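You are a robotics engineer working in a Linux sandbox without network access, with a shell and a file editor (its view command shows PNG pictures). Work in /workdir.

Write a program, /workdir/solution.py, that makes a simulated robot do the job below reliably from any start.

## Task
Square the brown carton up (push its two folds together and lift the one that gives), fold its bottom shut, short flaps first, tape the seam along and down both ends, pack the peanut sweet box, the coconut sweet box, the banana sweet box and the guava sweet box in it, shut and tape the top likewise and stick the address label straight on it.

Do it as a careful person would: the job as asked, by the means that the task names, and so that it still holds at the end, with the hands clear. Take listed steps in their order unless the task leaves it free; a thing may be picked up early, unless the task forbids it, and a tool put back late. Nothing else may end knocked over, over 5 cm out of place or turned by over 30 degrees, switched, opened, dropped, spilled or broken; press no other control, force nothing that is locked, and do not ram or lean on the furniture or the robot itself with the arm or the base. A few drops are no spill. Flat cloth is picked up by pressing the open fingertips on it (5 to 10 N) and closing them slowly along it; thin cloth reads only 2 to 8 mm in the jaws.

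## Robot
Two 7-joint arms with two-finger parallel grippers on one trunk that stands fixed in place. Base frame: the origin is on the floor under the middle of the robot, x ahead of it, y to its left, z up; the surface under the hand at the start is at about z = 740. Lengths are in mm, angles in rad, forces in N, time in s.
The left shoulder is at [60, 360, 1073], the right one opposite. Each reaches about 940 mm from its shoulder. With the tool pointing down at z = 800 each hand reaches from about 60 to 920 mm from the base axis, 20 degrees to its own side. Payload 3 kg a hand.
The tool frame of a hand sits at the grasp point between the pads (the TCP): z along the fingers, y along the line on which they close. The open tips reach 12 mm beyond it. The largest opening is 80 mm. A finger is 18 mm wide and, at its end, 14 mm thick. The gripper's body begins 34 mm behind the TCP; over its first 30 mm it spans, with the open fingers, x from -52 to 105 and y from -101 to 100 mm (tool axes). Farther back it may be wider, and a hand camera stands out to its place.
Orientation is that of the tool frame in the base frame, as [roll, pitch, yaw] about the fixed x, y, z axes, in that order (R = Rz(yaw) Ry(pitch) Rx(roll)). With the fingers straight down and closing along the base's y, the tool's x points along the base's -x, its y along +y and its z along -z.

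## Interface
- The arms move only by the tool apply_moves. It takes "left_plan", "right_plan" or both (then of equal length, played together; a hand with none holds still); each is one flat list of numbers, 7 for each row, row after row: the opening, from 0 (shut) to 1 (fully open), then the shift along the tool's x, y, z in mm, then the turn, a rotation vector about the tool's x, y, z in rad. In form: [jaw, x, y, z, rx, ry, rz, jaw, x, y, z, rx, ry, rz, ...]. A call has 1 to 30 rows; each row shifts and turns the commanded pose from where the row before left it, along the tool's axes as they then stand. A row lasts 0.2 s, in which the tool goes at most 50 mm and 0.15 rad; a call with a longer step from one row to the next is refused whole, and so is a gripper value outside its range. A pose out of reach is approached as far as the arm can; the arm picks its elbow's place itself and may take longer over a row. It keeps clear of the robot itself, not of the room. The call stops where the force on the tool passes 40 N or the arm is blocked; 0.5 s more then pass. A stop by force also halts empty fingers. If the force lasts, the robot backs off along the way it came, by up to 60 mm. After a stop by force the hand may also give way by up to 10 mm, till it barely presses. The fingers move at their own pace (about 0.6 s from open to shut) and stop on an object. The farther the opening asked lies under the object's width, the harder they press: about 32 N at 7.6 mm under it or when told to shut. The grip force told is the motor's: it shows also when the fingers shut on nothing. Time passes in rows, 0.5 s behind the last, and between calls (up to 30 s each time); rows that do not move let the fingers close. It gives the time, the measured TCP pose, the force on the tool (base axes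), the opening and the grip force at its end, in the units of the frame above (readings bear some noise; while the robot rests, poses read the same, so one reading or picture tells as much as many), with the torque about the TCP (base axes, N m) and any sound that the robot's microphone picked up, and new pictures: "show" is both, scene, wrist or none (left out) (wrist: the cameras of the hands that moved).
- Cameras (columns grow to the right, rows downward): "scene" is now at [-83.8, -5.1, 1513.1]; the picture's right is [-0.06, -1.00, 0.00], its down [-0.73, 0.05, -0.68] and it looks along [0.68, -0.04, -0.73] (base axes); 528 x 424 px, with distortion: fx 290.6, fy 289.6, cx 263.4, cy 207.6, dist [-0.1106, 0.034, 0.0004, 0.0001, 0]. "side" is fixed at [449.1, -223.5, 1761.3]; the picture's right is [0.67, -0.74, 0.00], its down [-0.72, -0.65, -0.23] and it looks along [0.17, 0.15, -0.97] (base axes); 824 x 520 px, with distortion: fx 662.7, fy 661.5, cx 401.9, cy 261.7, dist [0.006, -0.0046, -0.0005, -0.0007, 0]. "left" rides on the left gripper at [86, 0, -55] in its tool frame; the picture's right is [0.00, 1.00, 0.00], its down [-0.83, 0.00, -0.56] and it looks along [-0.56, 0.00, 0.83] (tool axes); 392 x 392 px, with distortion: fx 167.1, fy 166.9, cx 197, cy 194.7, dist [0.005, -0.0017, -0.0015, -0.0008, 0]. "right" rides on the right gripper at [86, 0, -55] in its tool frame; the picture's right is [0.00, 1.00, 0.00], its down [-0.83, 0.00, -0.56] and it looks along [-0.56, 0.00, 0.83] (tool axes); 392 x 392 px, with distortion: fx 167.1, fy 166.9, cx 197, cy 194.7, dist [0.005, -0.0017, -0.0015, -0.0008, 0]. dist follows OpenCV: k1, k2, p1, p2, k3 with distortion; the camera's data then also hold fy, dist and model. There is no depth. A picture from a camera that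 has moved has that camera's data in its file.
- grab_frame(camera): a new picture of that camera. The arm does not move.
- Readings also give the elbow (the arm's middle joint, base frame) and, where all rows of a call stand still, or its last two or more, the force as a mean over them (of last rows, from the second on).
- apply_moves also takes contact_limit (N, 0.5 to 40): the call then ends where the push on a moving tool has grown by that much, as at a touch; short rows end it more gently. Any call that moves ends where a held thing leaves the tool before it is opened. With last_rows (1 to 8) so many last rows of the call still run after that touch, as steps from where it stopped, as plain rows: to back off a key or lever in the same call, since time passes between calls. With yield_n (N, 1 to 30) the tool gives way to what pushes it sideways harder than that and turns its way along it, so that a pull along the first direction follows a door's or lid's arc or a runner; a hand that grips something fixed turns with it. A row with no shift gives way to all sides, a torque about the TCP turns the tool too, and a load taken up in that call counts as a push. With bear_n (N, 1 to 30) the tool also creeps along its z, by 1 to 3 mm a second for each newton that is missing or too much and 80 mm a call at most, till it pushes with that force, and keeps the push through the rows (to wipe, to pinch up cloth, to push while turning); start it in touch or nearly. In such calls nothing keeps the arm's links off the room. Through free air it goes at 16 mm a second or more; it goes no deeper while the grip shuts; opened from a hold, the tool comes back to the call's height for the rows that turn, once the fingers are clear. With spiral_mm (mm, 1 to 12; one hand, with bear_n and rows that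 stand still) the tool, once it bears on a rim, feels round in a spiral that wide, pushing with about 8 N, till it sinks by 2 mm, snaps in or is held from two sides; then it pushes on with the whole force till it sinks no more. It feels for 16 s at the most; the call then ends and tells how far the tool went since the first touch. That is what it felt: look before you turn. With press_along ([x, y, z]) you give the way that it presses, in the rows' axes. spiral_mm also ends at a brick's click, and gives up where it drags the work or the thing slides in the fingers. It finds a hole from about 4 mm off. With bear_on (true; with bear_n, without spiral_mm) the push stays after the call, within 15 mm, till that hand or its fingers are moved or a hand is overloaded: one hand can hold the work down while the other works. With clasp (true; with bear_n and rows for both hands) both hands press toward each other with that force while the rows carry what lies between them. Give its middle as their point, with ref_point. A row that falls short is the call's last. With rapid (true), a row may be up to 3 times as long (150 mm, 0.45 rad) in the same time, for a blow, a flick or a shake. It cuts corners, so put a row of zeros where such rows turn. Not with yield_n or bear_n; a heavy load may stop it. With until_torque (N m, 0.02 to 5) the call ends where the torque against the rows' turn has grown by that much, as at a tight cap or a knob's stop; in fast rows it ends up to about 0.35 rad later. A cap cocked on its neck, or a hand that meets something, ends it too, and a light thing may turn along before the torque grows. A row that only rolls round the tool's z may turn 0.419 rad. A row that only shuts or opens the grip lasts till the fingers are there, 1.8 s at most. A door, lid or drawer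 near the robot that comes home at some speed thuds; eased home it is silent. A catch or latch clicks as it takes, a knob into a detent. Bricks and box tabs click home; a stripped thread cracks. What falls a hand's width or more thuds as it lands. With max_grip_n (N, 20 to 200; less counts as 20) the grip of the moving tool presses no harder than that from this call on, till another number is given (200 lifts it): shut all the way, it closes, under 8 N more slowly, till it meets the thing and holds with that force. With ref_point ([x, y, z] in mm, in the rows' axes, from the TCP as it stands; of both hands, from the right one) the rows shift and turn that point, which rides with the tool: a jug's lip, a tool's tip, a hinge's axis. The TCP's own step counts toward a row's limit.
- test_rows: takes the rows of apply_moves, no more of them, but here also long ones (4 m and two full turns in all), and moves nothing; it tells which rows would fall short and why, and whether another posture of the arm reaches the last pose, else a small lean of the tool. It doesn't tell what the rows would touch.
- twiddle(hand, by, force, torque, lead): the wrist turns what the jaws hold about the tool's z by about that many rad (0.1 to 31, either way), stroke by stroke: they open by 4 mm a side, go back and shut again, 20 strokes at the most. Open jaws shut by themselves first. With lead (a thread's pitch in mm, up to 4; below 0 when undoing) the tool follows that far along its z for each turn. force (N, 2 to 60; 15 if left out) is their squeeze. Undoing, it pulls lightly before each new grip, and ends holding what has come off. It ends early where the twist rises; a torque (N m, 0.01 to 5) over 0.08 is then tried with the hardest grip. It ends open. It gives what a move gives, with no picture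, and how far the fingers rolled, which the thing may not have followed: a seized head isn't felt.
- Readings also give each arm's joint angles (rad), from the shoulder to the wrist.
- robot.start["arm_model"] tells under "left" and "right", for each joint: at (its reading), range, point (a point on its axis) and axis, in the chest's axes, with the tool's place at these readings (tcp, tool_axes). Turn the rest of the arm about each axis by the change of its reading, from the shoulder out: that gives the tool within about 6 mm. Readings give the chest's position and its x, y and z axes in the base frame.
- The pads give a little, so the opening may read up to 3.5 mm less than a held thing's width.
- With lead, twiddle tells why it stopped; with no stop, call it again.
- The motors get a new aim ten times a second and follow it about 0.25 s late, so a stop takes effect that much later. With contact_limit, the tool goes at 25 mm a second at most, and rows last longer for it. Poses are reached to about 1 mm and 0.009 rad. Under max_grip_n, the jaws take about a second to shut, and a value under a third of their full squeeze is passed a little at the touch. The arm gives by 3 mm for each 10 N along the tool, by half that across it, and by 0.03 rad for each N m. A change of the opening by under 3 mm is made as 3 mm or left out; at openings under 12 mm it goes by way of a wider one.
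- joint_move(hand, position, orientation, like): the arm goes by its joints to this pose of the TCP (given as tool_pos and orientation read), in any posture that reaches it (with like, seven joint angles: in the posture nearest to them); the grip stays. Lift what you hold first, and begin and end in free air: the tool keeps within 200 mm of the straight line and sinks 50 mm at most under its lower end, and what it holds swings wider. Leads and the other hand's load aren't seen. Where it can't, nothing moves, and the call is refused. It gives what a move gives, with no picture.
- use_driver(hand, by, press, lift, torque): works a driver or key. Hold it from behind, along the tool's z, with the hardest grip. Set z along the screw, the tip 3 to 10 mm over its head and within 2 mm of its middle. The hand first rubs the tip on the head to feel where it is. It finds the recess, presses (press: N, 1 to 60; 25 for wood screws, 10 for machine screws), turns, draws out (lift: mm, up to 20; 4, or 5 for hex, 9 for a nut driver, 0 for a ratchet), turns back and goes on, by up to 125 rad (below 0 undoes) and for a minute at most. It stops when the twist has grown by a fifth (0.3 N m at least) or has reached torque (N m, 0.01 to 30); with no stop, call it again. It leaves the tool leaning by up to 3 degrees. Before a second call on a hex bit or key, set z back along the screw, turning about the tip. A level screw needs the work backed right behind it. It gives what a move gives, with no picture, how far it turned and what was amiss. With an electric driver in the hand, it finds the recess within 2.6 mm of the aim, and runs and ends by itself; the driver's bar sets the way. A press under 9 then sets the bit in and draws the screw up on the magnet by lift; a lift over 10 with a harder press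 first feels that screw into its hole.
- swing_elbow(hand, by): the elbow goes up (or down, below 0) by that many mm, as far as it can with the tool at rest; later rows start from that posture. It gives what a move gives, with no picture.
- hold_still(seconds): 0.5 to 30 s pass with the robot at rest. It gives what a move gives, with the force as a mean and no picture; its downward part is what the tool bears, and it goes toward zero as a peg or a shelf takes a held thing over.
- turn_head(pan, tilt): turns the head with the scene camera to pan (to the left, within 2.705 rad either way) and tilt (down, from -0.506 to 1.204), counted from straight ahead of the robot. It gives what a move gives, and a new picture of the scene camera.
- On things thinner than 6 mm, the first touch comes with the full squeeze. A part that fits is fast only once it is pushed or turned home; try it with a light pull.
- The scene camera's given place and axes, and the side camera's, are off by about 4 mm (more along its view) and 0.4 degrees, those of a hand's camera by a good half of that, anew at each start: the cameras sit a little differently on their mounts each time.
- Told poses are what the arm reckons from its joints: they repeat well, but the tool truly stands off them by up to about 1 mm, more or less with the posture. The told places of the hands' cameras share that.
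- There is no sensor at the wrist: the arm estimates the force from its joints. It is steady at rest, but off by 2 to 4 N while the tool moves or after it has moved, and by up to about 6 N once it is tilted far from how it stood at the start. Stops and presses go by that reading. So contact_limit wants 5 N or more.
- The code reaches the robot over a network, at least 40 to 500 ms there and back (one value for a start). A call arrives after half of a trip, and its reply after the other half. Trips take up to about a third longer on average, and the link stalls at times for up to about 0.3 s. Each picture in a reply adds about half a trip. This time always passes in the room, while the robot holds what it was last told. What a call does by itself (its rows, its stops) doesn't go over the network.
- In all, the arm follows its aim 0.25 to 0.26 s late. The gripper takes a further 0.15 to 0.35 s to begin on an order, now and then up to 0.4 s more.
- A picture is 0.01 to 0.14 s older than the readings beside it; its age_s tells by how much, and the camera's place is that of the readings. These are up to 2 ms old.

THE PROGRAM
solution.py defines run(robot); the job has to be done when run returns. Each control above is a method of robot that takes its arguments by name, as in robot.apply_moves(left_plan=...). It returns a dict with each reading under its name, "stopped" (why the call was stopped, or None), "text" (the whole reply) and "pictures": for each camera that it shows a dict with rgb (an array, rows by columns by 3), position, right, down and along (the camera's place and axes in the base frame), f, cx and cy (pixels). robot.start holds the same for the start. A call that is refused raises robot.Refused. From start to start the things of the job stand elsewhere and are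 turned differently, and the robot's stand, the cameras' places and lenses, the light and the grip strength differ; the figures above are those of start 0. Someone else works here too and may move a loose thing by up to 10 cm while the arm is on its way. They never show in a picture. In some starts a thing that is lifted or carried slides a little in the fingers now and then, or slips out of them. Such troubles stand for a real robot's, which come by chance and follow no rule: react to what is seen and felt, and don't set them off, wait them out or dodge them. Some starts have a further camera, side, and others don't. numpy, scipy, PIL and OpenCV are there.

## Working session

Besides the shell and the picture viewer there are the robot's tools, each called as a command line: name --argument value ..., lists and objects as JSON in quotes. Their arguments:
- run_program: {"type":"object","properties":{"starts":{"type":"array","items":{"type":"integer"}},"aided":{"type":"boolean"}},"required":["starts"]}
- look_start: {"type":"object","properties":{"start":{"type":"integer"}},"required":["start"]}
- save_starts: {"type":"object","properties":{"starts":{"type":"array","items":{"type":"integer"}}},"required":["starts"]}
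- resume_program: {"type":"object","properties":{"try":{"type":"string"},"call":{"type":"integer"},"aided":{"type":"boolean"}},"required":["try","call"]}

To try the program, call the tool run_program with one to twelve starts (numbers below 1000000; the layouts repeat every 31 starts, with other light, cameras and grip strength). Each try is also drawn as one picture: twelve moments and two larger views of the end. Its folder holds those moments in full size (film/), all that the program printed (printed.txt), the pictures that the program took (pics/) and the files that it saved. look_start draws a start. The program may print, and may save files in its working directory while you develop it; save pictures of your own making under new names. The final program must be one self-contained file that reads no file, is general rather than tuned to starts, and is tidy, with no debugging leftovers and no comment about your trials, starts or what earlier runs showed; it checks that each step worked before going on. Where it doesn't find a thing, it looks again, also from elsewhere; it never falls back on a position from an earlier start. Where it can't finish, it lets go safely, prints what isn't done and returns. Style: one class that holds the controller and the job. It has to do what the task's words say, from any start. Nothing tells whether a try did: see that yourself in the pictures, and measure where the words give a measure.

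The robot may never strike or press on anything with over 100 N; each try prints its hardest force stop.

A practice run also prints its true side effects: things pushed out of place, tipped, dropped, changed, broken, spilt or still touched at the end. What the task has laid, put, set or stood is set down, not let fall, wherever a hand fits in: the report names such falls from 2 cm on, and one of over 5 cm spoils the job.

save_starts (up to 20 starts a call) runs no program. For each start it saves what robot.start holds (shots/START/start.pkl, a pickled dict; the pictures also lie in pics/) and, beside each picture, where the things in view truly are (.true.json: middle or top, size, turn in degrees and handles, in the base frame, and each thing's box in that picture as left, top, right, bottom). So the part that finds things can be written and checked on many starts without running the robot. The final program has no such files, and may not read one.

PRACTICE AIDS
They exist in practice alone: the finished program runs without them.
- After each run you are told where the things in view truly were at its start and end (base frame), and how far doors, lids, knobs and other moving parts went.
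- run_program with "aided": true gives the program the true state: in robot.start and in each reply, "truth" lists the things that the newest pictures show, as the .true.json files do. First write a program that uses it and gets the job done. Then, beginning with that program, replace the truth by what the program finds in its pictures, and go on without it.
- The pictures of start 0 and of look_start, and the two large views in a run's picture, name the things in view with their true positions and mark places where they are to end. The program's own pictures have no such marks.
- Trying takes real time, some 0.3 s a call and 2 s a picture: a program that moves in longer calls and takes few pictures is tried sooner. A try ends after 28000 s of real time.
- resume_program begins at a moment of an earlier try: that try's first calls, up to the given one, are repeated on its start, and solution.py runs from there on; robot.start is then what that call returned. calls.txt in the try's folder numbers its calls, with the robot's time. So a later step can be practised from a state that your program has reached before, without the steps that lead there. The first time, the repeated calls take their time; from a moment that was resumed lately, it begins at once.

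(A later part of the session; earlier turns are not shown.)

run_program --starts '[513,514,515,516,517,518,519,520,521,522,523,524]' --aided false

```text
start 513: the program ran to its end; ended at 841 s after 630 calls; force stops 0; side effects: none; picture: runs/135_start513/film.png
truly, at the start (base frame, mm): brown carton middle [700.0, -205.0, 742.0], turned -90.0 degrees; peanut sweet box middle [586.0, -20.0, 759.0], turned -135.0 degrees; brown carton inside top [655.0, -205.0, 818.0], turned -90.0 degrees; coconut sweet box middle [555.0, 154.0, 757.0], turned -176.0 degrees; banana sweet box middle [702.0, -22.0, 755.0], turned -149.0 degrees; guava sweet box middle [708.0, 204.0, 758.0], turned -72.0 degrees; address label middle [813.0, 60.0, 815.0], turned -90.0 degrees; brown carton back bottom flap middle [611.0, -355.0, 751.0], turned to 0.0 degrees (shut 90.0, open 0.0); brown carton back wall middle [700.0, -355.0, 751.0], turned to 178.0 degrees (shut 90.0, open 0.0); brown carton front bottom flap middle [611.0, -205.0, 742.0], turned to 0.0 degrees (shut 90.0, open 0.0); brown carton back top flap middle [789.0, -355.0, 751.0], turned to 0.0 degrees (shut 90.0, open 0.0); brown carton left bottom flap middle [615.0, -175.0, 748.0], turned to 0.0 degrees (shut 90.0, open 0.0); brown carton left wall middle [700.0, -175.0, 748.0], turned to 2.0 degrees (shut 90.0, open 0.0); red tape gun middle [714.0, -616.0, 769.0], turned 10.0 degrees; brown carton front top flap middle [789.0, -205.0, 742.0], turned to 0.0 degrees (shut 90.0, open 0.0); brown carton left top flap middle [785.0, -175.0, 748.0], turned to 0.0 degrees (shut 90.0, open 0.0)
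truly, at the end (base frame, mm): brown carton middle [615.0, -90.0, 792.0], turned -2.0 degrees; peanut sweet box middle [668.0, 105.0, 766.0], turned -3.0 degrees; brown carton inside top [613.0, -167.0, 748.0], turned -2.0 degrees; coconut sweet box middle [555.0, 154.0, 757.0], turned -176.0 degrees; banana sweet box middle [806.0, 225.0, 755.0], turned 90.0 degrees; guava sweet box middle [708.0, 204.0, 758.0], turned -72.0 degrees; address label middle [813.0, 60.0, 815.0], turned -90.0 degrees; brown carton back top flap middle [610.0, -269.0, 871.0], turned to -42.1 degrees (shut 90.0, open 0.0); brown carton left top flap middle [506.0, -164.0, 877.0], turned to 0.1 degrees (shut 90.0, open 0.0); brown carton back wall middle [610.0, -244.0, 792.0], turned to 90.2 degrees (shut 90.0, open 0.0); red tape gun middle [714.0, -618.0, 769.0], turned 10.0 degrees
truly, parts that move: brown carton back bottom flap turns from 90 (shut) to 0 (open) degrees: 0 at the start, -76.7 to 90.3 on the way, 90.2 at the end; brown carton back wall turns from 90 (shut) to 0 (open) degrees: 178 at the start, 45 to 178 on the way, 90.2 at the end; brown carton front bottom flap turns from 90 (shut) to 0 (open) degrees: 0 at the start, -75.7 to 90.3 on the way, 90.2 at the end; brown carton back top flap turns from 90 (shut) to 0 (open) degrees: 0 at the start, -76.4 to 7.5 on the way, -42.1 at the end; brown carton left bottom flap turns from 90 (shut) to 0 (open) degrees: 0 at the start, 0 to 106.4 on the way, 89.9 at the end; brown carton left wall turns from 90 (shut) to 0 (open) degrees: 2 at the start, 2 to 135 on the way, 89.8 at the end; brown carton front top flap turns from 90 (shut) to 0 (open) degrees: 0 at the start, -75.3 to 6.2 on the way, -41.6 at the end; brown carton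 left top flap turns from 90 (shut) to 0 (open) degrees: 0 at the start, 0 to 0.1 on the way, 0.1 at the end
Not done: pack the peanut sweet box (the peanut sweet box is not between the fingers), pack the coconut sweet box, pack the banana sweet box, pack the guava sweet box, fold the short top flaps, fold the long top flaps, tape the top, put the tape gun back, lay the label on, press the label on

start 514: the program ran to its end; ended at 1637 s after 1174 calls; force stops 0; side effects: none; picture: runs/135_start514/film.png
truly, at the start (base frame, mm): brown carton middle [668.0, -228.0, 742.0], turned -99.0 degrees; peanut sweet box middle [759.0, 198.0, 759.0], turned -154.0 degrees; brown carton inside top [624.0, -221.0, 818.0], turned -99.0 degrees; coconut sweet box middle [548.0, 120.0, 757.0], turned -39.0 degrees; banana sweet box middle [626.0, 13.0, 755.0], turned 144.0 degrees; guava sweet box middle [549.0, 215.0, 758.0], turned -170.0 degrees; address label middle [813.0, 60.0, 815.0], turned -90.0 degrees; brown carton back bottom flap middle [556.0, -362.0, 751.0], turned to 0.0 degrees (shut 90.0, open 0.0); brown carton back wall middle [644.0, -376.0, 751.0], turned to 178.0 degrees (shut 90.0, open 0.0); brown carton front bottom flap middle [580.0, -214.0, 742.0], turned to 0.0 degrees (shut 90.0, open 0.0); brown carton left bottom flap middle [589.0, -185.0, 748.0], turned to 0.0 degrees (shut 90.0, open 0.0); brown carton left wall middle [673.0, -198.0, 748.0], turned to 2.0 degrees (shut 90.0, open 0.0); brown carton back top flap middle [732.0, -390.0, 751.0], turned to 0.0 degrees (shut 90.0, open 0.0); label feeder middle [846.0, 60.0, 777.0], turned -90.0 degrees; brown carton front top flap middle [756.0, -242.0, 742.0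], turned to 0.0 degrees (shut 90.0, open 0.0); brown carton left top flap middle [756.0, -211.0, 748.0], turned to 0.0 degrees (shut 90.0, open 0.0)
truly, at the end (base frame, mm): brown carton middle [601.0, -86.0, 792.0], turned 0.0 degrees; peanut sweet box middle [653.0, -168.0, 766.0], turned 176.0 degrees; brown carton inside top [601.0, -163.0, 748.0], turned 0.0 degrees; coconut sweet box middle [551.0, -169.0, 764.0], turned -2.0 degrees; banana sweet box middle [653.0, -164.0, 800.0], turned -180.0 degrees; guava sweet box middle [550.0, -163.0, 799.0], turned 0.0 degrees; address label middle [589.0, -124.0, 845.0], turned -90.0 degrees; brown carton back top flap middle [601.0, -202.0, 843.0], turned to 90.3 degrees (shut 90.0, open 0.0); brown carton back wall middle [601.0, -240.0, 792.0], turned to 90.1 degrees (shut 90.0, open 0.0); brown carton left top flap middle [532.0, -163.0, 839.0], turned to 89.9 degrees (shut 90.0, open 0.0); red tape gun middle [716.0, -619.0, 769.0], turned 10.0 degrees
truly, parts that move: brown carton back bottom flap turns from 90 (shut) to 0 (open) degrees: 0 at the start, -76.3 to 90.3 on the way, 90 at the end; brown carton back wall turns from 90 (shut) to 0 (open) degrees: 178 at the start, 45 to 178 on the way, 90.1 at the end; brown carton front bottom flap turns from 90 (shut) to 0 (open) degrees: 0 at the start, -76.3 to 90.3 on the way, 90 at the end; brown carton left bottom flap turns from 90 (shut) to 0 (open) degrees: 0 at the start, 0 to 103 on the way, 89.7 at the end; brown carton left wall turns from 90 (shut) to 0 (open) degrees: 2 at the start, 2 to 135 on the way, 89.9 at the end; brown carton back top flap turns from 90 (shut) to 0 (open) degrees: 0 at the start, -76.5 to 90.3 on the way, 90.3 at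 the end; brown carton front top flap turns from 90 (shut) to 0 (open) degrees: 0 at the start, -77.8 to 90.3 on the way, 90.3 at the end; brown carton left top flap turns from 90 (shut) to 0 (open) degrees: 0 at the start, 0 to 103.6 on the way, 89.9 at the end
The carton is packed, taped and labelled.

start 515: the program ran to its end; ended at 1086 s after 775 calls; force stops 0; side effects: none; picture: runs/135_start515/film.png
truly, at the start (base frame, mm): brown carton middle [726.0, -192.0, 742.0], turned -88.0 degrees; peanut sweet box middle [595.0, 27.0, 759.0], turned 65.0 degrees; brown carton inside top [682.0, -194.0, 818.0], turned -88.0 degrees; coconut sweet box middle [565.0, 163.0, 757.0], turned -75.0 degrees; banana sweet box middle [680.0, 24.0, 755.0], turned -88.0 degrees; guava sweet box middle [692.0, 195.0, 758.0], turned -98.0 degrees; address label middle [762.0, 45.0, 815.0], turned -97.0 degrees; brown carton back bottom flap middle [643.0, -345.0, 751.0], turned to 0.0 degrees (shut 90.0, open 0.0); brown carton front bottom flap middle [638.0, -195.0, 742.0], turned to 0.0 degrees (shut 90.0, open 0.0); brown carton left bottom flap middle [641.0, -165.0, 748.0], turned to 0.0 degrees (shut 90.0, open 0.0); brown carton back wall middle [731.0, -342.0, 751.0], turned to 178.0 degrees (shut 90.0, open 0.0); label feeder middle [795.0, 40.0, 777.0], turned -97.0 degrees; brown carton left wall middle [725.0, -162.0, 748.0], turned to 2.0 degrees (shut 90.0, open 0.0); brown carton back top flap middle [820.0, -339.0, 751.0], turned to 0.0 degrees (shut 90.0, open 0.0); brown carton left top flap middle [810.0, -160.0, 748.0], turned to 0.0 degrees (shut 90.0, open 0.0); brown carton front top flap middle [815.0, -189.0,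 742.0], turned to 0.0 degrees (shut 90.0, open 0.0)
truly, at the end (base frame, mm): brown carton middle [591.0, -84.0, 792.0], turned 0.0 degrees; peanut sweet box middle [649.0, -164.0, 766.0], turned -1.0 degrees; brown carton inside top [591.0, -161.0, 748.0], turned 0.0 degrees; coconut sweet box middle [537.0, -162.0, 764.0], turned 176.0 degrees; banana sweet box middle [648.0, -159.0, 800.0], turned 0.0 degrees; guava sweet box middle [543.0, -159.0, 799.0], turned -180.0 degrees; address label middle [590.0, -121.0, 845.0], turned -90.0 degrees; brown carton back top flap middle [591.0, -199.0, 843.0], turned to 90.2 degrees (shut 90.0, open 0.0); brown carton back wall middle [591.0, -237.0, 792.0], turned to 90.1 degrees (shut 90.0, open 0.0); brown carton left top flap middle [523.0, -161.0, 839.0], turned to 89.9 degrees (shut 90.0, open 0.0)
truly, parts that move: brown carton back bottom flap turns from 90 (shut) to 0 (open) degrees: 0 at the start, -76.8 to 90.3 on the way, 90 at the end; brown carton front bottom flap turns from 90 (shut) to 0 (open) degrees: 0 at the start, -76.9 to 90.3 on the way, 90 at the end; brown carton left bottom flap turns from 90 (shut) to 0 (open) degrees: 0 at the start, 0 to 104.8 on the way, 89.7 at the end; brown carton back wall turns from 90 (shut) to 0 (open) degrees: 178 at the start, 45 to 178 on the way, 90.1 at the end; brown carton left wall turns from 90 (shut) to 0 (open) degrees: 2 at the start, 2 to 135 on the way, 89.9 at the end; brown carton back top flap turns from 90 (shut) to 0 (open) degrees: 0 at the start, -76.6 to 90.3 on the way, 90.2 at the end; brown carton left top flap turns from 90 (shut) to 0 (open) degrees: 0 at the start, 0 to 102.6 on the way, 89.9 at the end; brown carton front top flap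 turns from 90 (shut) to 0 (open) degrees: 0 at the start, -75.2 to 90.3 on the way, 90.3 at the end
The carton is packed, taped and labelled.

start 516: the program ran to its end; ended at 1385 s after 863 calls; force stops 0; side effects: peanut sweet box was let fall 2 cm into its place; coconut sweet box was let fall 3 cm into its place; picture: runs/135_start516/film.png
truly, at the start (base frame, mm): brown carton middle [701.0, -321.0, 742.0], turned -98.0 degrees; peanut sweet box middle [642.0, -98.0, 759.0], turned -86.0 degrees; brown carton inside top [657.0, -314.0, 818.0], turned -98.0 degrees; coconut sweet box middle [558.0, 207.0, 757.0], turned 64.0 degrees; banana sweet box middle [528.0, -105.0, 755.0], turned -70.0 degrees; guava sweet box middle [612.0, 55.0, 758.0], turned 163.0 degrees; address label middle [788.0, -42.0, 815.0], turned -85.0 degrees; brown carton front bottom flap middle [613.0, -308.0, 742.0], turned to 0.0 degrees (shut 90.0, open 0.0); brown carton left bottom flap middle [621.0, -279.0, 748.0], turned to 0.0 degrees (shut 90.0, open 0.0); brown carton back bottom flap middle [591.0, -456.0, 751.0], turned to 0.0 degrees (shut 90.0, open 0.0); brown carton right bottom flap middle [591.0, -487.0, 744.0], turned to -0.0 degrees (shut 90.0, open 0.0); brown carton left wall middle [705.0, -291.0, 748.0], turned to 2.0 degrees (shut 90.0, open 0.0); brown carton back wall middle [679.0, -469.0, 751.0], turned to 178.0 degrees (shut 90.0, open 0.0); label feeder middle [821.0, -39.0, 777.0], turned -85.0 degrees
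truly, at the end (base frame, mm): brown carton middle [559.0, -110.0, 792.0], turned 0.0 degrees; peanut sweet box middle [611.0, -191.0, 766.0], turned -2.0 degrees; brown carton inside top [559.0, -187.0, 748.0], turned 0.0 degrees; coconut sweet box middle [508.0, -194.0, 764.0], turned 1.0 degrees; banana sweet box middle [611.0, -186.0, 800.0], turned 0.0 degrees; guava sweet box middle [508.0, -187.0, 799.0], turned 0.0 degrees; address label middle [553.0, -147.0, 845.0], turned -89.0 degrees; brown carton back top flap middle [559.0, -226.0, 843.0], turned to 90.2 degrees (shut 90.0, open 0.0); brown carton back wall middle [559.0, -264.0, 792.0], turned to 90.3 degrees (shut 90.0, open 0.0); brown carton left top flap middle [490.0, -187.0, 839.0], turned to 89.9 degrees (shut 90.0, open 0.0); red tape gun middle [672.0, -668.0, 769.0], turned 12.0 degrees; brown carton left wall middle [452.0, -187.0, 792.0], turned to 89.7 degrees (shut 90.0, open 0.0); brown carton right top flap middle [628.0, -188.0, 839.0], turned to 89.9 degrees (shut 90.0, open 0.0); brown carton front top flap middle [559.0, -149.0, 843.0], turned to 90.3 degrees (shut 90.0, open 0.0)
truly, parts that move: brown carton front bottom flap turns from 90 (shut) to 0 (open) degrees: 0 at the start, -75.6 to 90.3 on the way, 90 at the end; brown carton left bottom flap turns from 90 (shut) to 0 (open) degrees: 0 at the start, 0 to 103.9 on the way, 89.7 at the end; brown carton back bottom flap turns from 90 (shut) to 0 (open) degrees: 0 at the start, -76.5 to 90.1 on the way, 90 at the end; brown carton right bottom flap turns from 90 (shut) to 0 (open) degrees: -0 at the start, -0 to 102.3 on the way, 89.7 at the end; brown carton left wall turns from 90 (shut) to 0 (open) degrees: 2 at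 the start, 2 to 135 on the way, 89.7 at the end; brown carton back wall turns from 90 (shut) to 0 (open) degrees: 178 at the start, 45 to 178 on the way, 90.3 at the end; brown carton back top flap turns from 90 (shut) to 0 (open) degrees: 0 at the start, -76.2 to 90.2 on the way, 90.2 at the end; brown carton right wall turns from 90 (shut) to 0 (open) degrees: 2 at the start, 2 to 135 on the way, 89.7 at the end
The carton is packed, taped and labelled.

start 517: the program ran to its end; ended at 1117 s after 847 calls; force stops 0; side effects: none; picture: runs/135_start517/film.png
truly, at the start (base frame, mm): peanut sweet box middle [594.0, -37.0, 759.0], turned 121.0 degrees; brown carton inside top [544.0, -354.0, 818.0], turned -25.0 degrees; coconut sweet box middle [498.0, 162.0, 757.0], turned -109.0 degrees; banana sweet box middle [452.0, -155.0, 755.0], turned -73.0 degrees; guava sweet box middle [656.0, 189.0, 758.0], turned 141.0 degrees; address label middle [770.0, 45.0, 815.0], turned -61.0 degrees; label feeder middle [799.0, 61.0, 777.0], turned -61.0 degrees; brown carton left bottom flap middle [500.0, -377.0, 748.0], turned to 0.0 degrees (shut 90.0, open 0.0); brown carton front bottom flap middle [525.0, -394.0, 742.0], turned to 0.0 degrees (shut 90.0, open 0.0); brown carton left wall middle [536.0, -300.0, 748.0], turned to 2.0 degrees (shut 90.0, open 0.0); brown carton back bottom flap middle [661.0, -457.0, 751.0], turned to 0.0 degrees (shut 90.0, open 0.0); brown carton back wall middle [699.0, -377.0, 751.0], turned to 178.0 degrees (shut 90.0, open 0.0); red tape gun middle [624.0, -630.0, 769.0], turned 18.0 degrees; brown carton left top flap middle [572.0, -223.0, 748.0], turned to 0.0 degrees (shut 90.0, open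 0.0); brown carton front top flap middle [601.0, -233.0, 742.0], turned to 0.0 degrees (shut 90.0, open 0.0); brown carton back top flap middle [737.0, -297.0, 751.0], turned to 0.0 degrees (shut 90.0, open 0.0)
truly, at the end (base frame, mm): brown carton middle [535.0, -143.0, 792.0], turned 0.0 degrees; peanut sweet box middle [590.0, -223.0, 766.0], turned 178.0 degrees; brown carton inside top [535.0, -220.0, 748.0], turned 0.0 degrees; coconut sweet box middle [483.0, -222.0, 764.0], turned -178.0 degrees; banana sweet box middle [591.0, -222.0, 800.0], turned 0.0 degrees; guava sweet box middle [490.0, -220.0, 799.0], turned 0.0 degrees; address label middle [526.0, -183.0, 845.0], turned -90.0 degrees; brown carton back top flap middle [535.0, -259.0, 843.0], turned to 90.3 degrees (shut 90.0, open 0.0); brown carton back wall middle [535.0, -297.0, 792.0], turned to 90.2 degrees (shut 90.0, open 0.0); brown carton left top flap middle [466.0, -220.0, 839.0], turned to 90.0 degrees (shut 90.0, open 0.0); red tape gun middle [626.0, -634.0, 769.0], turned 18.0 degrees; brown carton left wall middle [428.0, -220.0, 792.0], turned to 89.8 degrees (shut 90.0, open 0.0); brown carton right top flap middle [604.0, -220.0, 839.0], turned to 90.0 degrees (shut 90.0, open 0.0); brown carton front top flap middle [535.0, -181.0, 843.0], turned to 90.3 degrees (shut 90.0, open 0.0); brown carton back bottom flap middle [535.0, -259.0, 742.0], turned to 90.0 degrees (shut 90.0, open 0.0); brown carton left bottom flap middle [466.0, -220.0, 745.0], turned to 89.7 degrees (shut 90.0, open 0.0)
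truly, parts that move: brown carton left bottom flap turns from 90 (shut) to 0 (open) degrees: 0 at the start, 0 to 102.8 on the way, 89.7 at the end; brown carton front bottom flap turns from 90 (shut) to 0 (open) degrees: 0 at the start, -75.9 to 90.3 on the way, 90 at the end; brown carton left wall turns from 90 (shut) to 0 (open) degrees: 2 at the start, 2 to 134.8 on the way, 89.8 at the end; brown carton back bottom flap turns from 90 (shut) to 0 (open) degrees: 0 at the start, -76.4 to 90.3 on the way, 90 at the end; brown carton back wall turns from 90 (shut) to 0 (open) degrees: 178 at the start, 45.2 to 178 on the way, 90.2 at the end; brown carton left top flap turns from 90 (shut) to 0 (open) degrees: 0 at the start, 0 to 103.6 on the way, 90 at the end; brown carton front top flap turns from 90 (shut) to 0 (open) degrees: 0 at the start, -76 to 90.3 on the way, 90.3 at the end; brown carton back top flap turns from 90 (shut) to 0 (open) degrees: 0 at the start, -75.9 to 90.3 on the way, 90.3 at the end
The carton is packed, taped and labelled.

start 518: the program ran to its end; ended at 1069 s after 812 calls; force stops 0; side effects: coconut sweet box was let fall 2 cm into its place; picture: runs/135_start518/film.png
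truly, at the start (base frame, mm): brown carton middle [556.0, -105.0, 742.0], turned -90.0 degrees; peanut sweet box middle [448.0, 73.0, 759.0], turned -55.0 degrees; brown carton inside top [512.0, -105.0, 818.0], turned -90.0 degrees; coconut sweet box middle [478.0, 246.0, 757.0], turned -126.0 degrees; banana sweet box middle [556.0, 143.0, 755.0], turned -169.0 degrees; guava sweet box middle [770.0, 1.0, 758.0], turned 15.0 degrees; address label middle [713.0, 110.0, 815.0], turned -90.0 degrees; brown carton back wall middle [555.0, -255.0, 751.0], turned to 178.0 degrees (shut 90.0, open 0.0); brown carton back bottom flap middle [466.0, -255.0, 751.0], turned to 0.0 degrees (shut 90.0, open 0.0); brown carton back top flap middle [644.0, -256.0, 751.0], turned to 0.0 degrees (shut 90.0, open 0.0); brown carton front bottom flap middle [467.0, -105.0, 742.0], turned to 0.0 degrees (shut 90.0, open 0.0); brown carton left wall middle [556.0, -75.0, 748.0], turned to 2.0 degrees (shut 90.0, open 0.0); brown carton left bottom flap middle [472.0, -75.0, 748.0], turned to 0.0 degrees (shut 90.0, open 0.0); label feeder middle [746.0, 110.0, 777.0], turned -90.0 degrees; brown carton front top flap middle [645.0, -106.0, 742.0], turned to 0.0 degrees (shut 90.0, open 0.0); brown carton left top flap middle [641.0, -76.0, 748.0], turned to 0.0 degrees (shut 90.0, open 0.0)
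truly, at the end (base frame, mm): brown carton middle [564.0, -115.0, 792.0], turned 0.0 degrees; peanut sweet box middle [621.0, -197.0, 766.0], turned -1.0 degrees; brown carton inside top [564.0, -192.0, 748.0], turned 0.0 degrees; coconut sweet box middle [512.0, -197.0, 764.0], turned 178.0 degrees; banana sweet box middle [618.0, -190.0, 800.0], turned 180.0 degrees; guava sweet box middle [516.0, -194.0, 799.0], turned -180.0 degrees; address label middle [553.0, -153.0, 845.0], turned -89.0 degrees; red tape gun middle [616.0, -567.0, 769.0], turned 10.0 degrees; brown carton back top flap middle [564.0, -230.0, 843.0], turned to 90.3 degrees (shut 90.0, open 0.0); brown carton back wall middle [564.0, -269.0, 792.0], turned to 90.2 degrees (shut 90.0, open 0.0); brown carton left top flap middle [495.0, -192.0, 839.0], turned to 89.9 degrees (shut 90.0, open 0.0); brown carton left wall middle [457.0, -192.0, 792.0], turned to 89.8 degrees (shut 90.0, open 0.0); brown carton right top flap middle [633.0, -192.0, 839.0], turned to 90.0 degrees (shut 90.0, open 0.0); brown carton front top flap middle [564.0, -153.0, 843.0], turned to 90.3 degrees (shut 90.0, open 0.0)
truly, parts that move: brown carton back wall turns from 90 (shut) to 0 (open) degrees: 178 at the start, 45 to 178 on the way, 90.2 at the end; brown carton back bottom flap turns from 90 (shut) to 0 (open) degrees: 0 at the start, -77.2 to 90.3 on the way, 90 at the end; brown carton back top flap turns from 90 (shut) to 0 (open) degrees: 0 at the start, -76.6 to 90.3 on the way, 90.3 at the end; brown carton front bottom flap turns from 90 (shut) to 0 (open) degrees: 0 at the start, -75 to 90.3 on the way, 90 at the end; brown carton left wall turns from 90 (shut) to 0 (open) degrees: 2 at the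 start, 2 to 135 on the way, 89.8 at the end; brown carton left bottom flap turns from 90 (shut) to 0 (open) degrees: 0 at the start, 0 to 107.8 on the way, 89.7 at the end; brown carton front top flap turns from 90 (shut) to 0 (open) degrees: 0 at the start, -76.3 to 90.3 on the way, 90.3 at the end; brown carton left top flap turns from 90 (shut) to 0 (open) degrees: 0 at the start, 0 to 103 on the way, 89.9 at the end
The carton is packed, taped and labelled.

start 519: the program ran to its end; ended at 1085 s after 786 calls; force stops 0; side effects: coconut sweet box was let fall 3 cm into its place; picture: runs/135_start519/film.png
truly, at the start (base frame, mm): brown carton middle [719.0, -199.0, 742.0], turned -73.0 degrees; peanut sweet box middle [564.0, -46.0, 759.0], turned -106.0 degrees; brown carton inside top [676.0, -212.0, 818.0], turned -73.0 degrees; coconut sweet box middle [621.0, 314.0, 757.0], turned 111.0 degrees; banana sweet box middle [640.0, 90.0, 755.0], turned -68.0 degrees; guava sweet box middle [780.0, 296.0, 758.0], turned 87.0 degrees; address label middle [832.0, 93.0, 815.0], turned -69.0 degrees; label feeder middle [863.0, 105.0, 777.0], turned -69.0 degrees; brown carton back bottom flap middle [678.0, -369.0, 751.0], turned to 0.0 degrees (shut 90.0, open 0.0); brown carton front bottom flap middle [634.0, -225.0, 742.0], turned to 0.0 degrees (shut 90.0, open 0.0); brown carton left bottom flap middle [629.0, -195.0, 748.0], turned to 0.0 degrees (shut 90.0, open 0.0); brown carton back wall middle [763.0, -342.0, 751.0], turned to 178.0 degrees (shut 90.0, open 0.0); brown carton left wall middle [710.0, -170.0, 748.0], turned to 2.0 degrees (shut 90.0, open 0.0); brown carton back top flap middle [848.0, -316.0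, 751.0], turned to 0.0 degrees (shut 90.0, open 0.0); brown carton left top flap middle [791.0, -145.0, 748.0], turned to 0.0 degrees (shut 90.0, open 0.0); brown carton front top flap middle [804.0, -173.0, 742.0], turned to 0.0 degrees (shut 90.0, open 0.0)
truly, at the end (base frame, mm): brown carton middle [603.0, -69.0, 792.0], turned 1.0 degrees; peanut sweet box middle [661.0, -152.0, 766.0], turned 0.0 degrees; brown carton inside top [605.0, -146.0, 748.0], turned 1.0 degrees; coconut sweet box middle [556.0, -156.0, 764.0], turned 2.0 degrees; banana sweet box middle [662.0, -148.0, 800.0], turned 1.0 degrees; guava sweet box middle [557.0, -151.0, 799.0], turned 1.0 degrees; address label middle [595.0, -111.0, 845.0], turned -88.0 degrees; brown carton back top flap middle [606.0, -185.0, 843.0], turned to 90.3 degrees (shut 90.0, open 0.0); brown carton back wall middle [606.0, -223.0, 792.0], turned to 90.1 degrees (shut 90.0, open 0.0); brown carton left top flap middle [536.0, -147.0, 839.0], turned to 89.9 degrees (shut 90.0, open 0.0)
truly, parts that move: brown carton back bottom flap turns from 90 (shut) to 0 (open) degrees: 0 at the start, -75.7 to 90.3 on the way, 90 at the end; brown carton front bottom flap turns from 90 (shut) to 0 (open) degrees: 0 at the start, -75.1 to 90.3 on the way, 90 at the end; brown carton left bottom flap turns from 90 (shut) to 0 (open) degrees: 0 at the start, 0 to 104.4 on the way, 89.7 at the end; brown carton back wall turns from 90 (shut) to 0 (open) degrees: 178 at the start, 45 to 178 on the way, 90.1 at the end; brown carton left wall turns from 90 (shut) to 0 (open) degrees: 2 at the start, 2 to 135 on the way, 89.9 at the end; brown carton back top flap turns from 90 (shut) to 0 (open) degrees: 0 at the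 start, -76 to 90.3 on the way, 90.3 at the end; brown carton left top flap turns from 90 (shut) to 0 (open) degrees: 0 at the start, 0 to 101.4 on the way, 89.9 at the end; brown carton front top flap turns from 90 (shut) to 0 (open) degrees: 0 at the start, -74.9 to 90.3 on the way, 90.3 at the end
The carton is packed, taped and labelled.

start 520: the program ran to its end; ended at 1087 s after 841 calls; force stops 0; side effects: coconut sweet box was let fall 3 cm into its place; picture: runs/135_start520/film.png
truly, at the start (base frame, mm): peanut sweet box middle [352.0, 32.0, 759.0], turned -167.0 degrees; brown carton inside top [426.0, -219.0, 818.0], turned 20.0 degrees; coconut sweet box middle [306.0, 219.0, 757.0], turned -173.0 degrees; banana sweet box middle [416.0, 143.0, 755.0], turned 15.0 degrees; guava sweet box middle [424.0, 241.0, 758.0], turned -140.0 degrees; address label middle [624.0, 111.0, 815.0], turned -83.0 degrees; label feeder middle [657.0, 115.0, 777.0], turned -83.0 degrees; brown carton back bottom flap middle [582.0, -209.0, 751.0], turned to 0.0 degrees (shut 90.0, open 0.0); red tape gun middle [485.0, -483.0, 769.0], turned 24.0 degrees; leaflet middle [851.0, -180.0, 873.0], turned -90.0 degrees; brown carton back wall middle [551.0, -125.0, 751.0], turned to 178.0 degrees (shut 90.0, open 0.0); brown carton front bottom flap middle [441.0, -260.0, 742.0], turned to 0.0 degrees (shut 90.0, open 0.0); brown carton left bottom flap middle [411.0, -267.0, 748.0], turned to 0.0 degrees (shut 90.0, open 0.0); brown carton back top flap middle [521.0, -42.0, 751.0], turned to 0.0 degrees (shut 90.0, open 0.0); brown carton left wall middle [382.0, -187.0, 748.0], turned to 2.0 degrees (shut 90.0, open 0.0); brown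 carton front top flap middle [380.0, -93.0, 742.0], turned to 0.0 degrees (shut 90.0, open 0.0)
truly, at the end (base frame, mm): brown carton middle [551.0, -54.0, 792.0], turned -1.0 degrees; peanut sweet box middle [612.0, -132.0, 766.0], turned 178.0 degrees; brown carton inside top [550.0, -130.0, 748.0], turned -1.0 degrees; coconut sweet box middle [501.0, -136.0, 764.0], turned 1.0 degrees; banana sweet box middle [608.0, -129.0, 800.0], turned -1.0 degrees; guava sweet box middle [503.0, -130.0, 799.0], turned 180.0 degrees; address label middle [543.0, -90.0, 845.0], turned -90.0 degrees; red tape gun middle [486.0, -485.0, 769.0], turned 24.0 degrees; label feeder middle [657.0, 115.0, 777.0], turned -83.0 degrees; brown carton back wall middle [550.0, -207.0, 792.0], turned to 90.2 degrees (shut 90.0, open 0.0); brown carton back top flap middle [550.0, -169.0, 843.0], turned to 90.3 degrees (shut 90.0, open 0.0)
truly, parts that move: brown carton back bottom flap turns from 90 (shut) to 0 (open) degrees: 0 at the start, -76.6 to 90.3 on the way, 90 at the end; brown carton back wall turns from 90 (shut) to 0 (open) degrees: 178 at the start, 45 to 178 on the way, 90.2 at the end; brown carton front bottom flap turns from 90 (shut) to 0 (open) degrees: 0 at the start, -76.3 to 90.3 on the way, 90 at the end; brown carton left bottom flap turns from 90 (shut) to 0 (open) degrees: 0 at the start, 0 to 107.4 on the way, 89.7 at the end; brown carton back top flap turns from 90 (shut) to 0 (open) degrees: 0 at the start, -76.5 to 90.3 on the way, 90.3 at the end; brown carton left wall turns from 90 (shut) to 0 (open) degrees: 2 at the start, 2 to 135 on the way, 89.8 at the end; brown carton front top flap turns from 90 (shut) to 0 (open) degrees: 0 at the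 start, -76.4 to 90.3 on the way, 90.3 at the end; brown carton left top flap turns from 90 (shut) to 0 (open) degrees: 0 at the start, 0 to 101.9 on the way, 90 at the end
The carton is packed, taped and labelled.

start 521: the program ran to its end; ended at 1306 s after 930 calls; force stops 0; side effects: coconut sweet box was let fall 2 cm into its place; picture: runs/135_start521/film.png
truly, at the start (base frame, mm): brown carton middle [546.0, -188.0, 742.0], turned -103.0 degrees; peanut sweet box middle [512.0, 31.0, 759.0], turned -92.0 degrees; brown carton inside top [502.0, -178.0, 818.0], turned -103.0 degrees; coconut sweet box middle [480.0, 176.0, 757.0], turned -54.0 degrees; banana sweet box middle [606.0, 58.0, 755.0], turned 172.0 degrees; guava sweet box middle [610.0, 164.0, 758.0], turned 178.0 degrees; address label middle [715.0, 177.0, 815.0], turned -90.0 degrees; brown carton back top flap middle [597.0, -355.0, 751.0], turned to 0.0 degrees (shut 90.0, open 0.0); brown carton back wall middle [511.0, -334.0, 751.0], turned to 178.0 degrees (shut 90.0, open 0.0); brown carton back bottom flap middle [425.0, -314.0, 751.0], turned to 0.0 degrees (shut 90.0, open 0.0); brown carton front top flap middle [632.0, -209.0, 742.0], turned to 0.0 degrees (shut 90.0, open 0.0); brown carton left top flap middle [635.0, -179.0, 748.0], turned to 0.0 degrees (shut 90.0, open 0.0); brown carton left wall middle [553.0, -159.0, 748.0], turned to 2.0 degrees (shut 90.0, open 0.0); brown carton front bottom flap middle [459.0, -168.0, 742.0], turned to 0.0 degrees (shut 90.0, open 0.0); label feeder middle [748.0, 177.0, 777.0], turned -90.0 degrees; brown carton left bottom flap middle [470.0, -139.0, 748.0], turned to 0.0 degrees (shut 90.0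, open 0.0)
truly, at the end (base frame, mm): brown carton middle [566.0, -114.0, 792.0], turned 0.0 degrees; peanut sweet box middle [628.0, -191.0, 766.0], turned -179.0 degrees; brown carton inside top [566.0, -191.0, 748.0], turned 0.0 degrees; coconut sweet box middle [518.0, -198.0, 764.0], turned -177.0 degrees; banana sweet box middle [622.0, -189.0, 800.0], turned 180.0 degrees; guava sweet box middle [519.0, -190.0, 799.0], turned 0.0 degrees; address label middle [559.0, -149.0, 845.0], turned -90.0 degrees; brown carton back top flap middle [566.0, -230.0, 843.0], turned to 90.3 degrees (shut 90.0, open 0.0); brown carton back wall middle [566.0, -268.0, 792.0], turned to 90.2 degrees (shut 90.0, open 0.0); brown carton left top flap middle [497.0, -191.0, 839.0], turned to 89.9 degrees (shut 90.0, open 0.0); brown carton left wall middle [459.0, -191.0, 792.0], turned to 89.8 degrees (shut 90.0, open 0.0); red tape gun middle [714.0, -580.0, 769.0], turned -7.0 degrees; brown carton right top flap middle [635.0, -191.0, 839.0], turned to 89.9 degrees (shut 90.0, open 0.0); brown carton front top flap middle [566.0, -152.0, 843.0], turned to 90.3 degrees (shut 90.0, open 0.0)
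truly, parts that move: brown carton back top flap turns from 90 (shut) to 0 (open) degrees: 0 at the start, -76.6 to 90.3 on the way, 90.3 at the end; brown carton back wall turns from 90 (shut) to 0 (open) degrees: 178 at the start, 45 to 178 on the way, 90.2 at the end; brown carton back bottom flap turns from 90 (shut) to 0 (open) degrees: 0 at the start, -77.9 to 90.3 on the way, 90 at the end; brown carton front top flap turns from 90 (shut) to 0 (open) degrees: 0 at the start, -74.7 to 90.3 on the way, 90.3 at the end; brown carton left top flap turns from 90 (shut) to 0 (open) degrees: 0 at the start, 0 to 103.1 on the way, 89.9 at the end; brown carton left wall turns from 90 (shut) to 0 (open) degrees: 2 at the start, 2 to 135 on the way, 89.8 at the end; brown carton front bottom flap turns from 90 (shut) to 0 (open) degrees: 0 at the start, -75.7 to 90.3 on the way, 90 at the end; brown carton left bottom flap turns from 90 (shut) to 0 (open) degrees: 0 at the start, 0 to 106.7 on the way, 89.7 at the end
The carton is packed, taped and labelled.

start 522: the program ran to its end; ended at 1509 s after 917 calls; force stops 3, the hardest at 57 N; side effects: coconut sweet box was let fall 3 cm into its place; picture: runs/135_start522/film.png
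truly, at the start (base frame, mm): peanut sweet box middle [334.0, 4.0, 759.0], turned 135.0 degrees; brown carton inside top [365.0, -241.0, 818.0], turned -101.0 degrees; coconut sweet box middle [362.0, 251.0, 757.0], turned 3.0 degrees; banana sweet box middle [500.0, -29.0, 755.0], turned -153.0 degrees; guava sweet box middle [402.0, 109.0, 758.0], turned 1.0 degrees; address label middle [634.0, -29.0, 815.0], turned -72.0 degrees; brown carton back top flap middle [469.0, -413.0, 751.0], turned to 0.0 degrees (shut 90.0, open 0.0); label feeder middle [665.0, -18.0, 777.0], turned -72.0 degrees; brown carton front top flap middle [496.0, -265.0, 742.0], turned to 0.0 degrees (shut 90.0, open 0.0); brown carton left top flap middle [498.0, -235.0, 748.0], turned to 0.0 degrees (shut 90.0, open 0.0); brown carton back wall middle [381.0, -396.0, 751.0], turned to 178.0 degrees (shut 90.0, open 0.0); red tape gun middle [542.0, -594.0, 769.0], turned -1.0 degrees; brown carton left wall middle [415.0, -219.0, 748.0], turned to 2.0 degrees (shut 90.0, open 0.0); leaflet middle [842.0, -333.0, 873.0], turned -89.0 degrees; brown carton back bottom flap middle [294.0, -380.0, 751.0], turned to 0.0 degrees (shut 90.0, open 0.0); brown carton front bottom flap middle [322.0, -233.0, 742.0], turned to 0.0 degrees (shut 90.0, open 0.0)
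truly, at the end (base frame, mm): brown carton middle [505.0, -152.0, 792.0], turned -1.0 degrees; peanut sweet box middle [564.0, -231.0, 766.0], turned 179.0 degrees; brown carton inside top [504.0, -229.0, 748.0], turned -1.0 degrees; coconut sweet box middle [451.0, -236.0, 764.0], turned 179.0 degrees; banana sweet box middle [559.0, -228.0, 800.0], turned 179.0 degrees; guava sweet box middle [453.0, -228.0, 799.0], turned 179.0 degrees; address label middle [497.0, -190.0, 845.0], turned -90.0 degrees; red tape gun middle [542.0, -593.0, 769.0], turned -1.0 degrees; brown carton back top flap middle [504.0, -268.0, 843.0], turned to 90.2 degrees (shut 90.0, open 0.0); brown carton back wall middle [504.0, -306.0, 792.0], turned to 90.1 degrees (shut 90.0, open 0.0); brown carton left top flap middle [436.0, -228.0, 839.0], turned to 89.9 degrees (shut 90.0, open 0.0); brown carton right top flap middle [573.0, -230.0, 839.0], turned to 89.9 degrees (shut 90.0, open 0.0); brown carton left wall middle [398.0, -228.0, 792.0], turned to 89.9 degrees (shut 90.0, open 0.0); brown carton front top flap middle [505.0, -190.0, 843.0], turned to 90.2 degrees (shut 90.0, open 0.0); brown carton back bottom flap middle [504.0, -268.0, 742.0], turned to 90.0 degrees (shut 90.0, open 0.0); brown carton left bottom flap middle [436.0, -228.0, 745.0], turned to 89.7 degrees (shut 90.0, open 0.0)
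truly, parts that move: brown carton back top flap turns from 90 (shut) to 0 (open) degrees: 0 at the start, -77.6 to 90.3 on the way, 90.2 at the end; brown carton front top flap turns from 90 (shut) to 0 (open) degrees: 0 at the start, -76.2 to 90.3 on the way, 90.2 at the end; brown carton left top flap turns from 90 (shut) to 0 (open) degrees: 0 at the start, 0 to 103.7 on the way, 89.9 at the end; brown carton back wall turns from 90 (shut) to 0 (open) degrees: 178 at the start, 45 to 178 on the way, 90.1 at the end; brown carton left wall turns from 90 (shut) to 0 (open) degrees: 2 at the start, 2 to 135 on the way, 89.9 at the end; brown carton back bottom flap turns from 90 (shut) to 0 (open) degrees: 0 at the start, -78.4 to 90.3 on the way, 90 at the end; brown carton front bottom flap turns from 90 (shut) to 0 (open) degrees: 0 at the start, -76.5 to 90.3 on the way, 90 at the end; brown carton right top flap turns from 90 (shut) to 0 (open) degrees: -0 at the start, -0 to 104.5 on the way, 89.9 at the end
The carton is packed, taped and labelled.

start 523: the program ran to its end; ended at 1216 s after 828 calls; force stops 0; side effects: peanut sweet box was let fall 2 cm into its place; picture: runs/135_start523/film.png
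truly, at the start (base frame, mm): brown carton middle [710.0, -268.0, 742.0], turned -64.0 degrees; peanut sweet box middle [545.0, 35.0, 759.0], turned 92.0 degrees; brown carton inside top [670.0, -287.0, 818.0], turned -64.0 degrees; coconut sweet box middle [653.0, 146.0, 757.0], turned 175.0 degrees; banana sweet box middle [684.0, -66.0, 755.0], turned 116.0 degrees; guava sweet box middle [698.0, 55.0, 758.0], turned 149.0 degrees; address label middle [869.0, -38.0, 815.0], turned -90.0 degrees; brown carton left bottom flap middle [621.0, -278.0, 748.0], turned to 0.0 degrees (shut 90.0, open 0.0); brown carton front bottom flap middle [630.0, -307.0, 742.0], turned to 0.0 degrees (shut 90.0, open 0.0); brown carton left wall middle [697.0, -241.0, 748.0], turned to 2.0 degrees (shut 90.0, open 0.0); brown carton back bottom flap middle [696.0, -442.0, 751.0], turned to 0.0 degrees (shut 90.0, open 0.0); brown carton back wall middle [776.0, -403.0, 751.0], turned to 178.0 degrees (shut 90.0, open 0.0); brown carton left top flap middle [773.0, -204.0, 748.0], turned to 0.0 degrees (shut 90.0, open 0.0); brown carton front top flap middle [790.0, -229.0, 742.0], turned to 0.0 degrees (shut 90.0, open 0.0); label feeder middle [902.0, -38.0, 777.0], turned -90.0 degrees
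truly, at the end (base frame, mm): brown carton middle [604.0, -95.0, 792.0], turned 0.0 degrees; peanut sweet box middle [661.0, -179.0, 766.0], turned 178.0 degrees; brown carton inside top [603.0, -172.0, 748.0], turned 0.0 degrees; coconut sweet box middle [554.0, -179.0, 764.0], turned -1.0 degrees; banana sweet box middle [656.0, -174.0, 800.0], turned -180.0 degrees; guava sweet box middle [554.0, -173.0, 799.0], turned -1.0 degrees; address label middle [593.0, -135.0, 845.0], turned -90.0 degrees; brown carton back top flap middle [603.0, -211.0, 843.0], turned to 90.2 degrees (shut 90.0, open 0.0); brown carton back wall middle [603.0, -249.0, 792.0], turned to 90.2 degrees (shut 90.0, open 0.0); brown carton left top flap middle [534.0, -172.0, 839.0], turned to 89.9 degrees (shut 90.0, open 0.0); brown carton left wall middle [496.0, -172.0, 792.0], turned to 89.8 degrees (shut 90.0, open 0.0)
truly, parts that move: brown carton left bottom flap turns from 90 (shut) to 0 (open) degrees: 0 at the start, 0 to 104.1 on the way, 89.7 at the end; brown carton front bottom flap turns from 90 (shut) to 0 (open) degrees: 0 at the start, -76 to 90.3 on the way, 90 at the end; brown carton left wall turns from 90 (shut) to 0 (open) degrees: 2 at the start, 2 to 135 on the way, 89.8 at the end; brown carton back bottom flap turns from 90 (shut) to 0 (open) degrees: 0 at the start, -76.1 to 90.3 on the way, 90 at the end; brown carton back wall turns from 90 (shut) to 0 (open) degrees: 178 at the start, 45 to 178 on the way, 90.2 at the end; brown carton left top flap turns from 90 (shut) to 0 (open) degrees: 0 at the start, 0 to 102.7 on the way, 89.9 at the end; brown carton front top flap turns from 90 (shut) to 0 (open) degrees: 0 at the start, -76.3 to 90.3 on the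 way, 90.2 at the end; brown carton back top flap turns from 90 (shut) to 0 (open) degrees: 0 at the start, -76.3 to 90.3 on the way, 90.2 at the end
The carton is packed, taped and labelled.

start 524: the program ran to its end; ended at 1042 s after 771 calls; force stops 0; side effects: peanut sweet box was let fall 2 cm into its place; picture: runs/135_start524/film.png
truly, at the start (base frame, mm): brown carton middle [700.0, -55.0, 742.0], turned -90.0 degrees; peanut sweet box middle [581.0, 97.0, 759.0], turned 94.0 degrees; brown carton inside top [655.0, -55.0, 818.0], turned -90.0 degrees; coconut sweet box middle [579.0, 263.0, 757.0], turned 178.0 degrees; banana sweet box middle [742.0, 343.0, 755.0], turned -61.0 degrees; guava sweet box middle [583.0, 342.0, 758.0], turned 164.0 degrees; address label middle [813.0, 210.0, 815.0], turned -90.0 degrees; brown carton back bottom flap middle [611.0, -205.0, 751.0], turned to 0.0 degrees (shut 90.0, open 0.0); brown carton back wall middle [700.0, -205.0, 751.0], turned to 178.0 degrees (shut 90.0, open 0.0); brown carton front bottom flap middle [611.0, -55.0, 742.0], turned to 0.0 degrees (shut 90.0, open 0.0); brown carton left bottom flap middle [615.0, -25.0, 748.0], turned to 0.0 degrees (shut 90.0, open 0.0); brown carton back top flap middle [789.0, -205.0, 751.0], turned to 0.0 degrees (shut 90.0, open 0.0); brown carton left wall middle [700.0, -25.0, 748.0], turned to 2.0 degrees (shut 90.0, open 0.0); brown carton front top flap middle [789.0, -55.0, 742.0], turned to 0.0 degrees (shut 90.0, open 0.0); brown carton left top flap middle [785.0, -25.0, 748.0], turned to 0.0 degrees (shut 90.0, open 0.0); red tape gun middle [714.0, -466.0, 769.0], turned 10.0 degrees
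truly, at the end (base frame, mm): brown carton middle [607.0, -65.0, 792.0], turned 0.0 degrees; peanut sweet box middle [664.0, -144.0, 766.0], turned 178.0 degrees; brown carton inside top [607.0, -142.0, 748.0], turned 0.0 degrees; coconut sweet box middle [558.0, -144.0, 764.0], turned 1.0 degrees; banana sweet box middle [664.0, -142.0, 800.0], turned 0.0 degrees; guava sweet box middle [558.0, -141.0, 799.0], turned 0.0 degrees; address label middle [600.0, -101.0, 845.0], turned -89.0 degrees; red tape gun middle [718.0, -470.0, 769.0], turned 10.0 degrees; brown carton back top flap middle [608.0, -181.0, 843.0], turned to 90.3 degrees (shut 90.0, open 0.0); brown carton back wall middle [608.0, -219.0, 792.0], turned to 90.1 degrees (shut 90.0, open 0.0); brown carton left top flap middle [539.0, -143.0, 839.0], turned to 89.9 degrees (shut 90.0, open 0.0)
truly, parts that move: brown carton back bottom flap turns from 90 (shut) to 0 (open) degrees: 0 at the start, -76.2 to 90.3 on the way, 90 at the end; brown carton back wall turns from 90 (shut) to 0 (open) degrees: 178 at the start, 45 to 178 on the way, 90.1 at the end; brown carton front bottom flap turns from 90 (shut) to 0 (open) degrees: 0 at the start, -75.8 to 90.3 on the way, 90 at the end; brown carton left bottom flap turns from 90 (shut) to 0 (open) degrees: 0 at the start, 0 to 102.3 on the way, 89.7 at the end; brown carton back top flap turns from 90 (shut) to 0 (open) degrees: 0 at the start, -76.4 to 90.3 on the way, 90.3 at the end; brown carton left wall turns from 90 (shut) to 0 (open) degrees: 2 at the start, 2 to 135 on the way, 89.9 at the end; brown carton front top flap turns from 90 (shut) to 0 (open) degrees: 0 at the start, -75.4 to 90.3 on the way, 90.3 at the end; brown carton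 left top flap turns from 90 (shut) to 0 (open) degrees: 0 at the start, 0 to 101.6 on the way, 89.9 at the end
The carton is packed, taped and labelled.
```

```bash
cd /workdir; cmp solution.py v/final_135.py && echo same; ls runs | tail -14; cat rep.sh; tail -30 runs/135_start513/calls.txt | tr '\n' ';'; ls runs/135_start513/pics | grep png | tail -40 | tr '\n' ' '
```

```text
same
133_start359
134_start359
135_start513
135_start514
135_start515
135_start516
135_start517
135_start518
135_start519
135_start520
135_start521
135_start522
135_start523
135_start524
#!/bin/bash
# rep.sh RUN : brief report of a batch
for d in /workdir/runs/$1_*; do echo "== ${d##*/} $(grep -h '^spots' $d/out.txt | cut -c1-60) $(grep -h '  tape' $d/out.txt | tr -d '\n') $(tail -1 $d/out.txt | grep -o -E 'DONE|FAILED.*')"; grep -h -E "TROUBLE|REFUSED" $d/out.txt | sed 's/stopped in row/row/; s/the force on the tool passed its limit/force/' | cut -c1-150 | head -${2:-4}; done
601 809.3 s test_rows;602 810.6 s apply_moves;603 810.7 s grab_frame;604 811.3 s test_rows;605 815.2 s apply_moves;606 815.4 s grab_frame;607 815.7 s test_rows;608 819.2 s apply_moves;609 819.3 s grab_frame;610 819.6 s test_rows;611 822.7 s apply_moves;612 822.9 s test_rows;613 824.6 s apply_moves;614 824.7 s test_rows;615 826.2 s apply_moves;616 826.4 s test_rows;617 829.1 s apply_moves;618 829.2 s test_rows;619 830.5 s apply_moves;620 830.7 s test_rows;621 831.9 s apply_moves;622 832.1 s test_rows;623 833.0 s apply_moves;624 833.1 s test_rows;625 833.3 s test_rows;626 836.1 s apply_moves;627 837.6 s joint_move;628 837.7 s test_rows;629 837.9 s test_rows;630 841.0 s apply_moves;328_right.png 344_right.png 347_right.png 367_right.png 401_right.png 406_right.png 427_left.png 428_right.png 431_right.png 468_left.png 469_right.png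 484_left.png 485_right.png 488_left.png 491_left.png 494_left.png 501_right.png 528_left.png 529_right.png 532_left.png 535_left.png 538_left.png 544_left.png 547_left.png 571_left.png 572_right.png 576_left.png 581_left.png 584_left.png 608_left.png 609_right.png 612_left.png 617_left.png 620_left.png 644_left.png 645_right.png 648_left.png 651_left.png 654_left.png 657_left.png 
```

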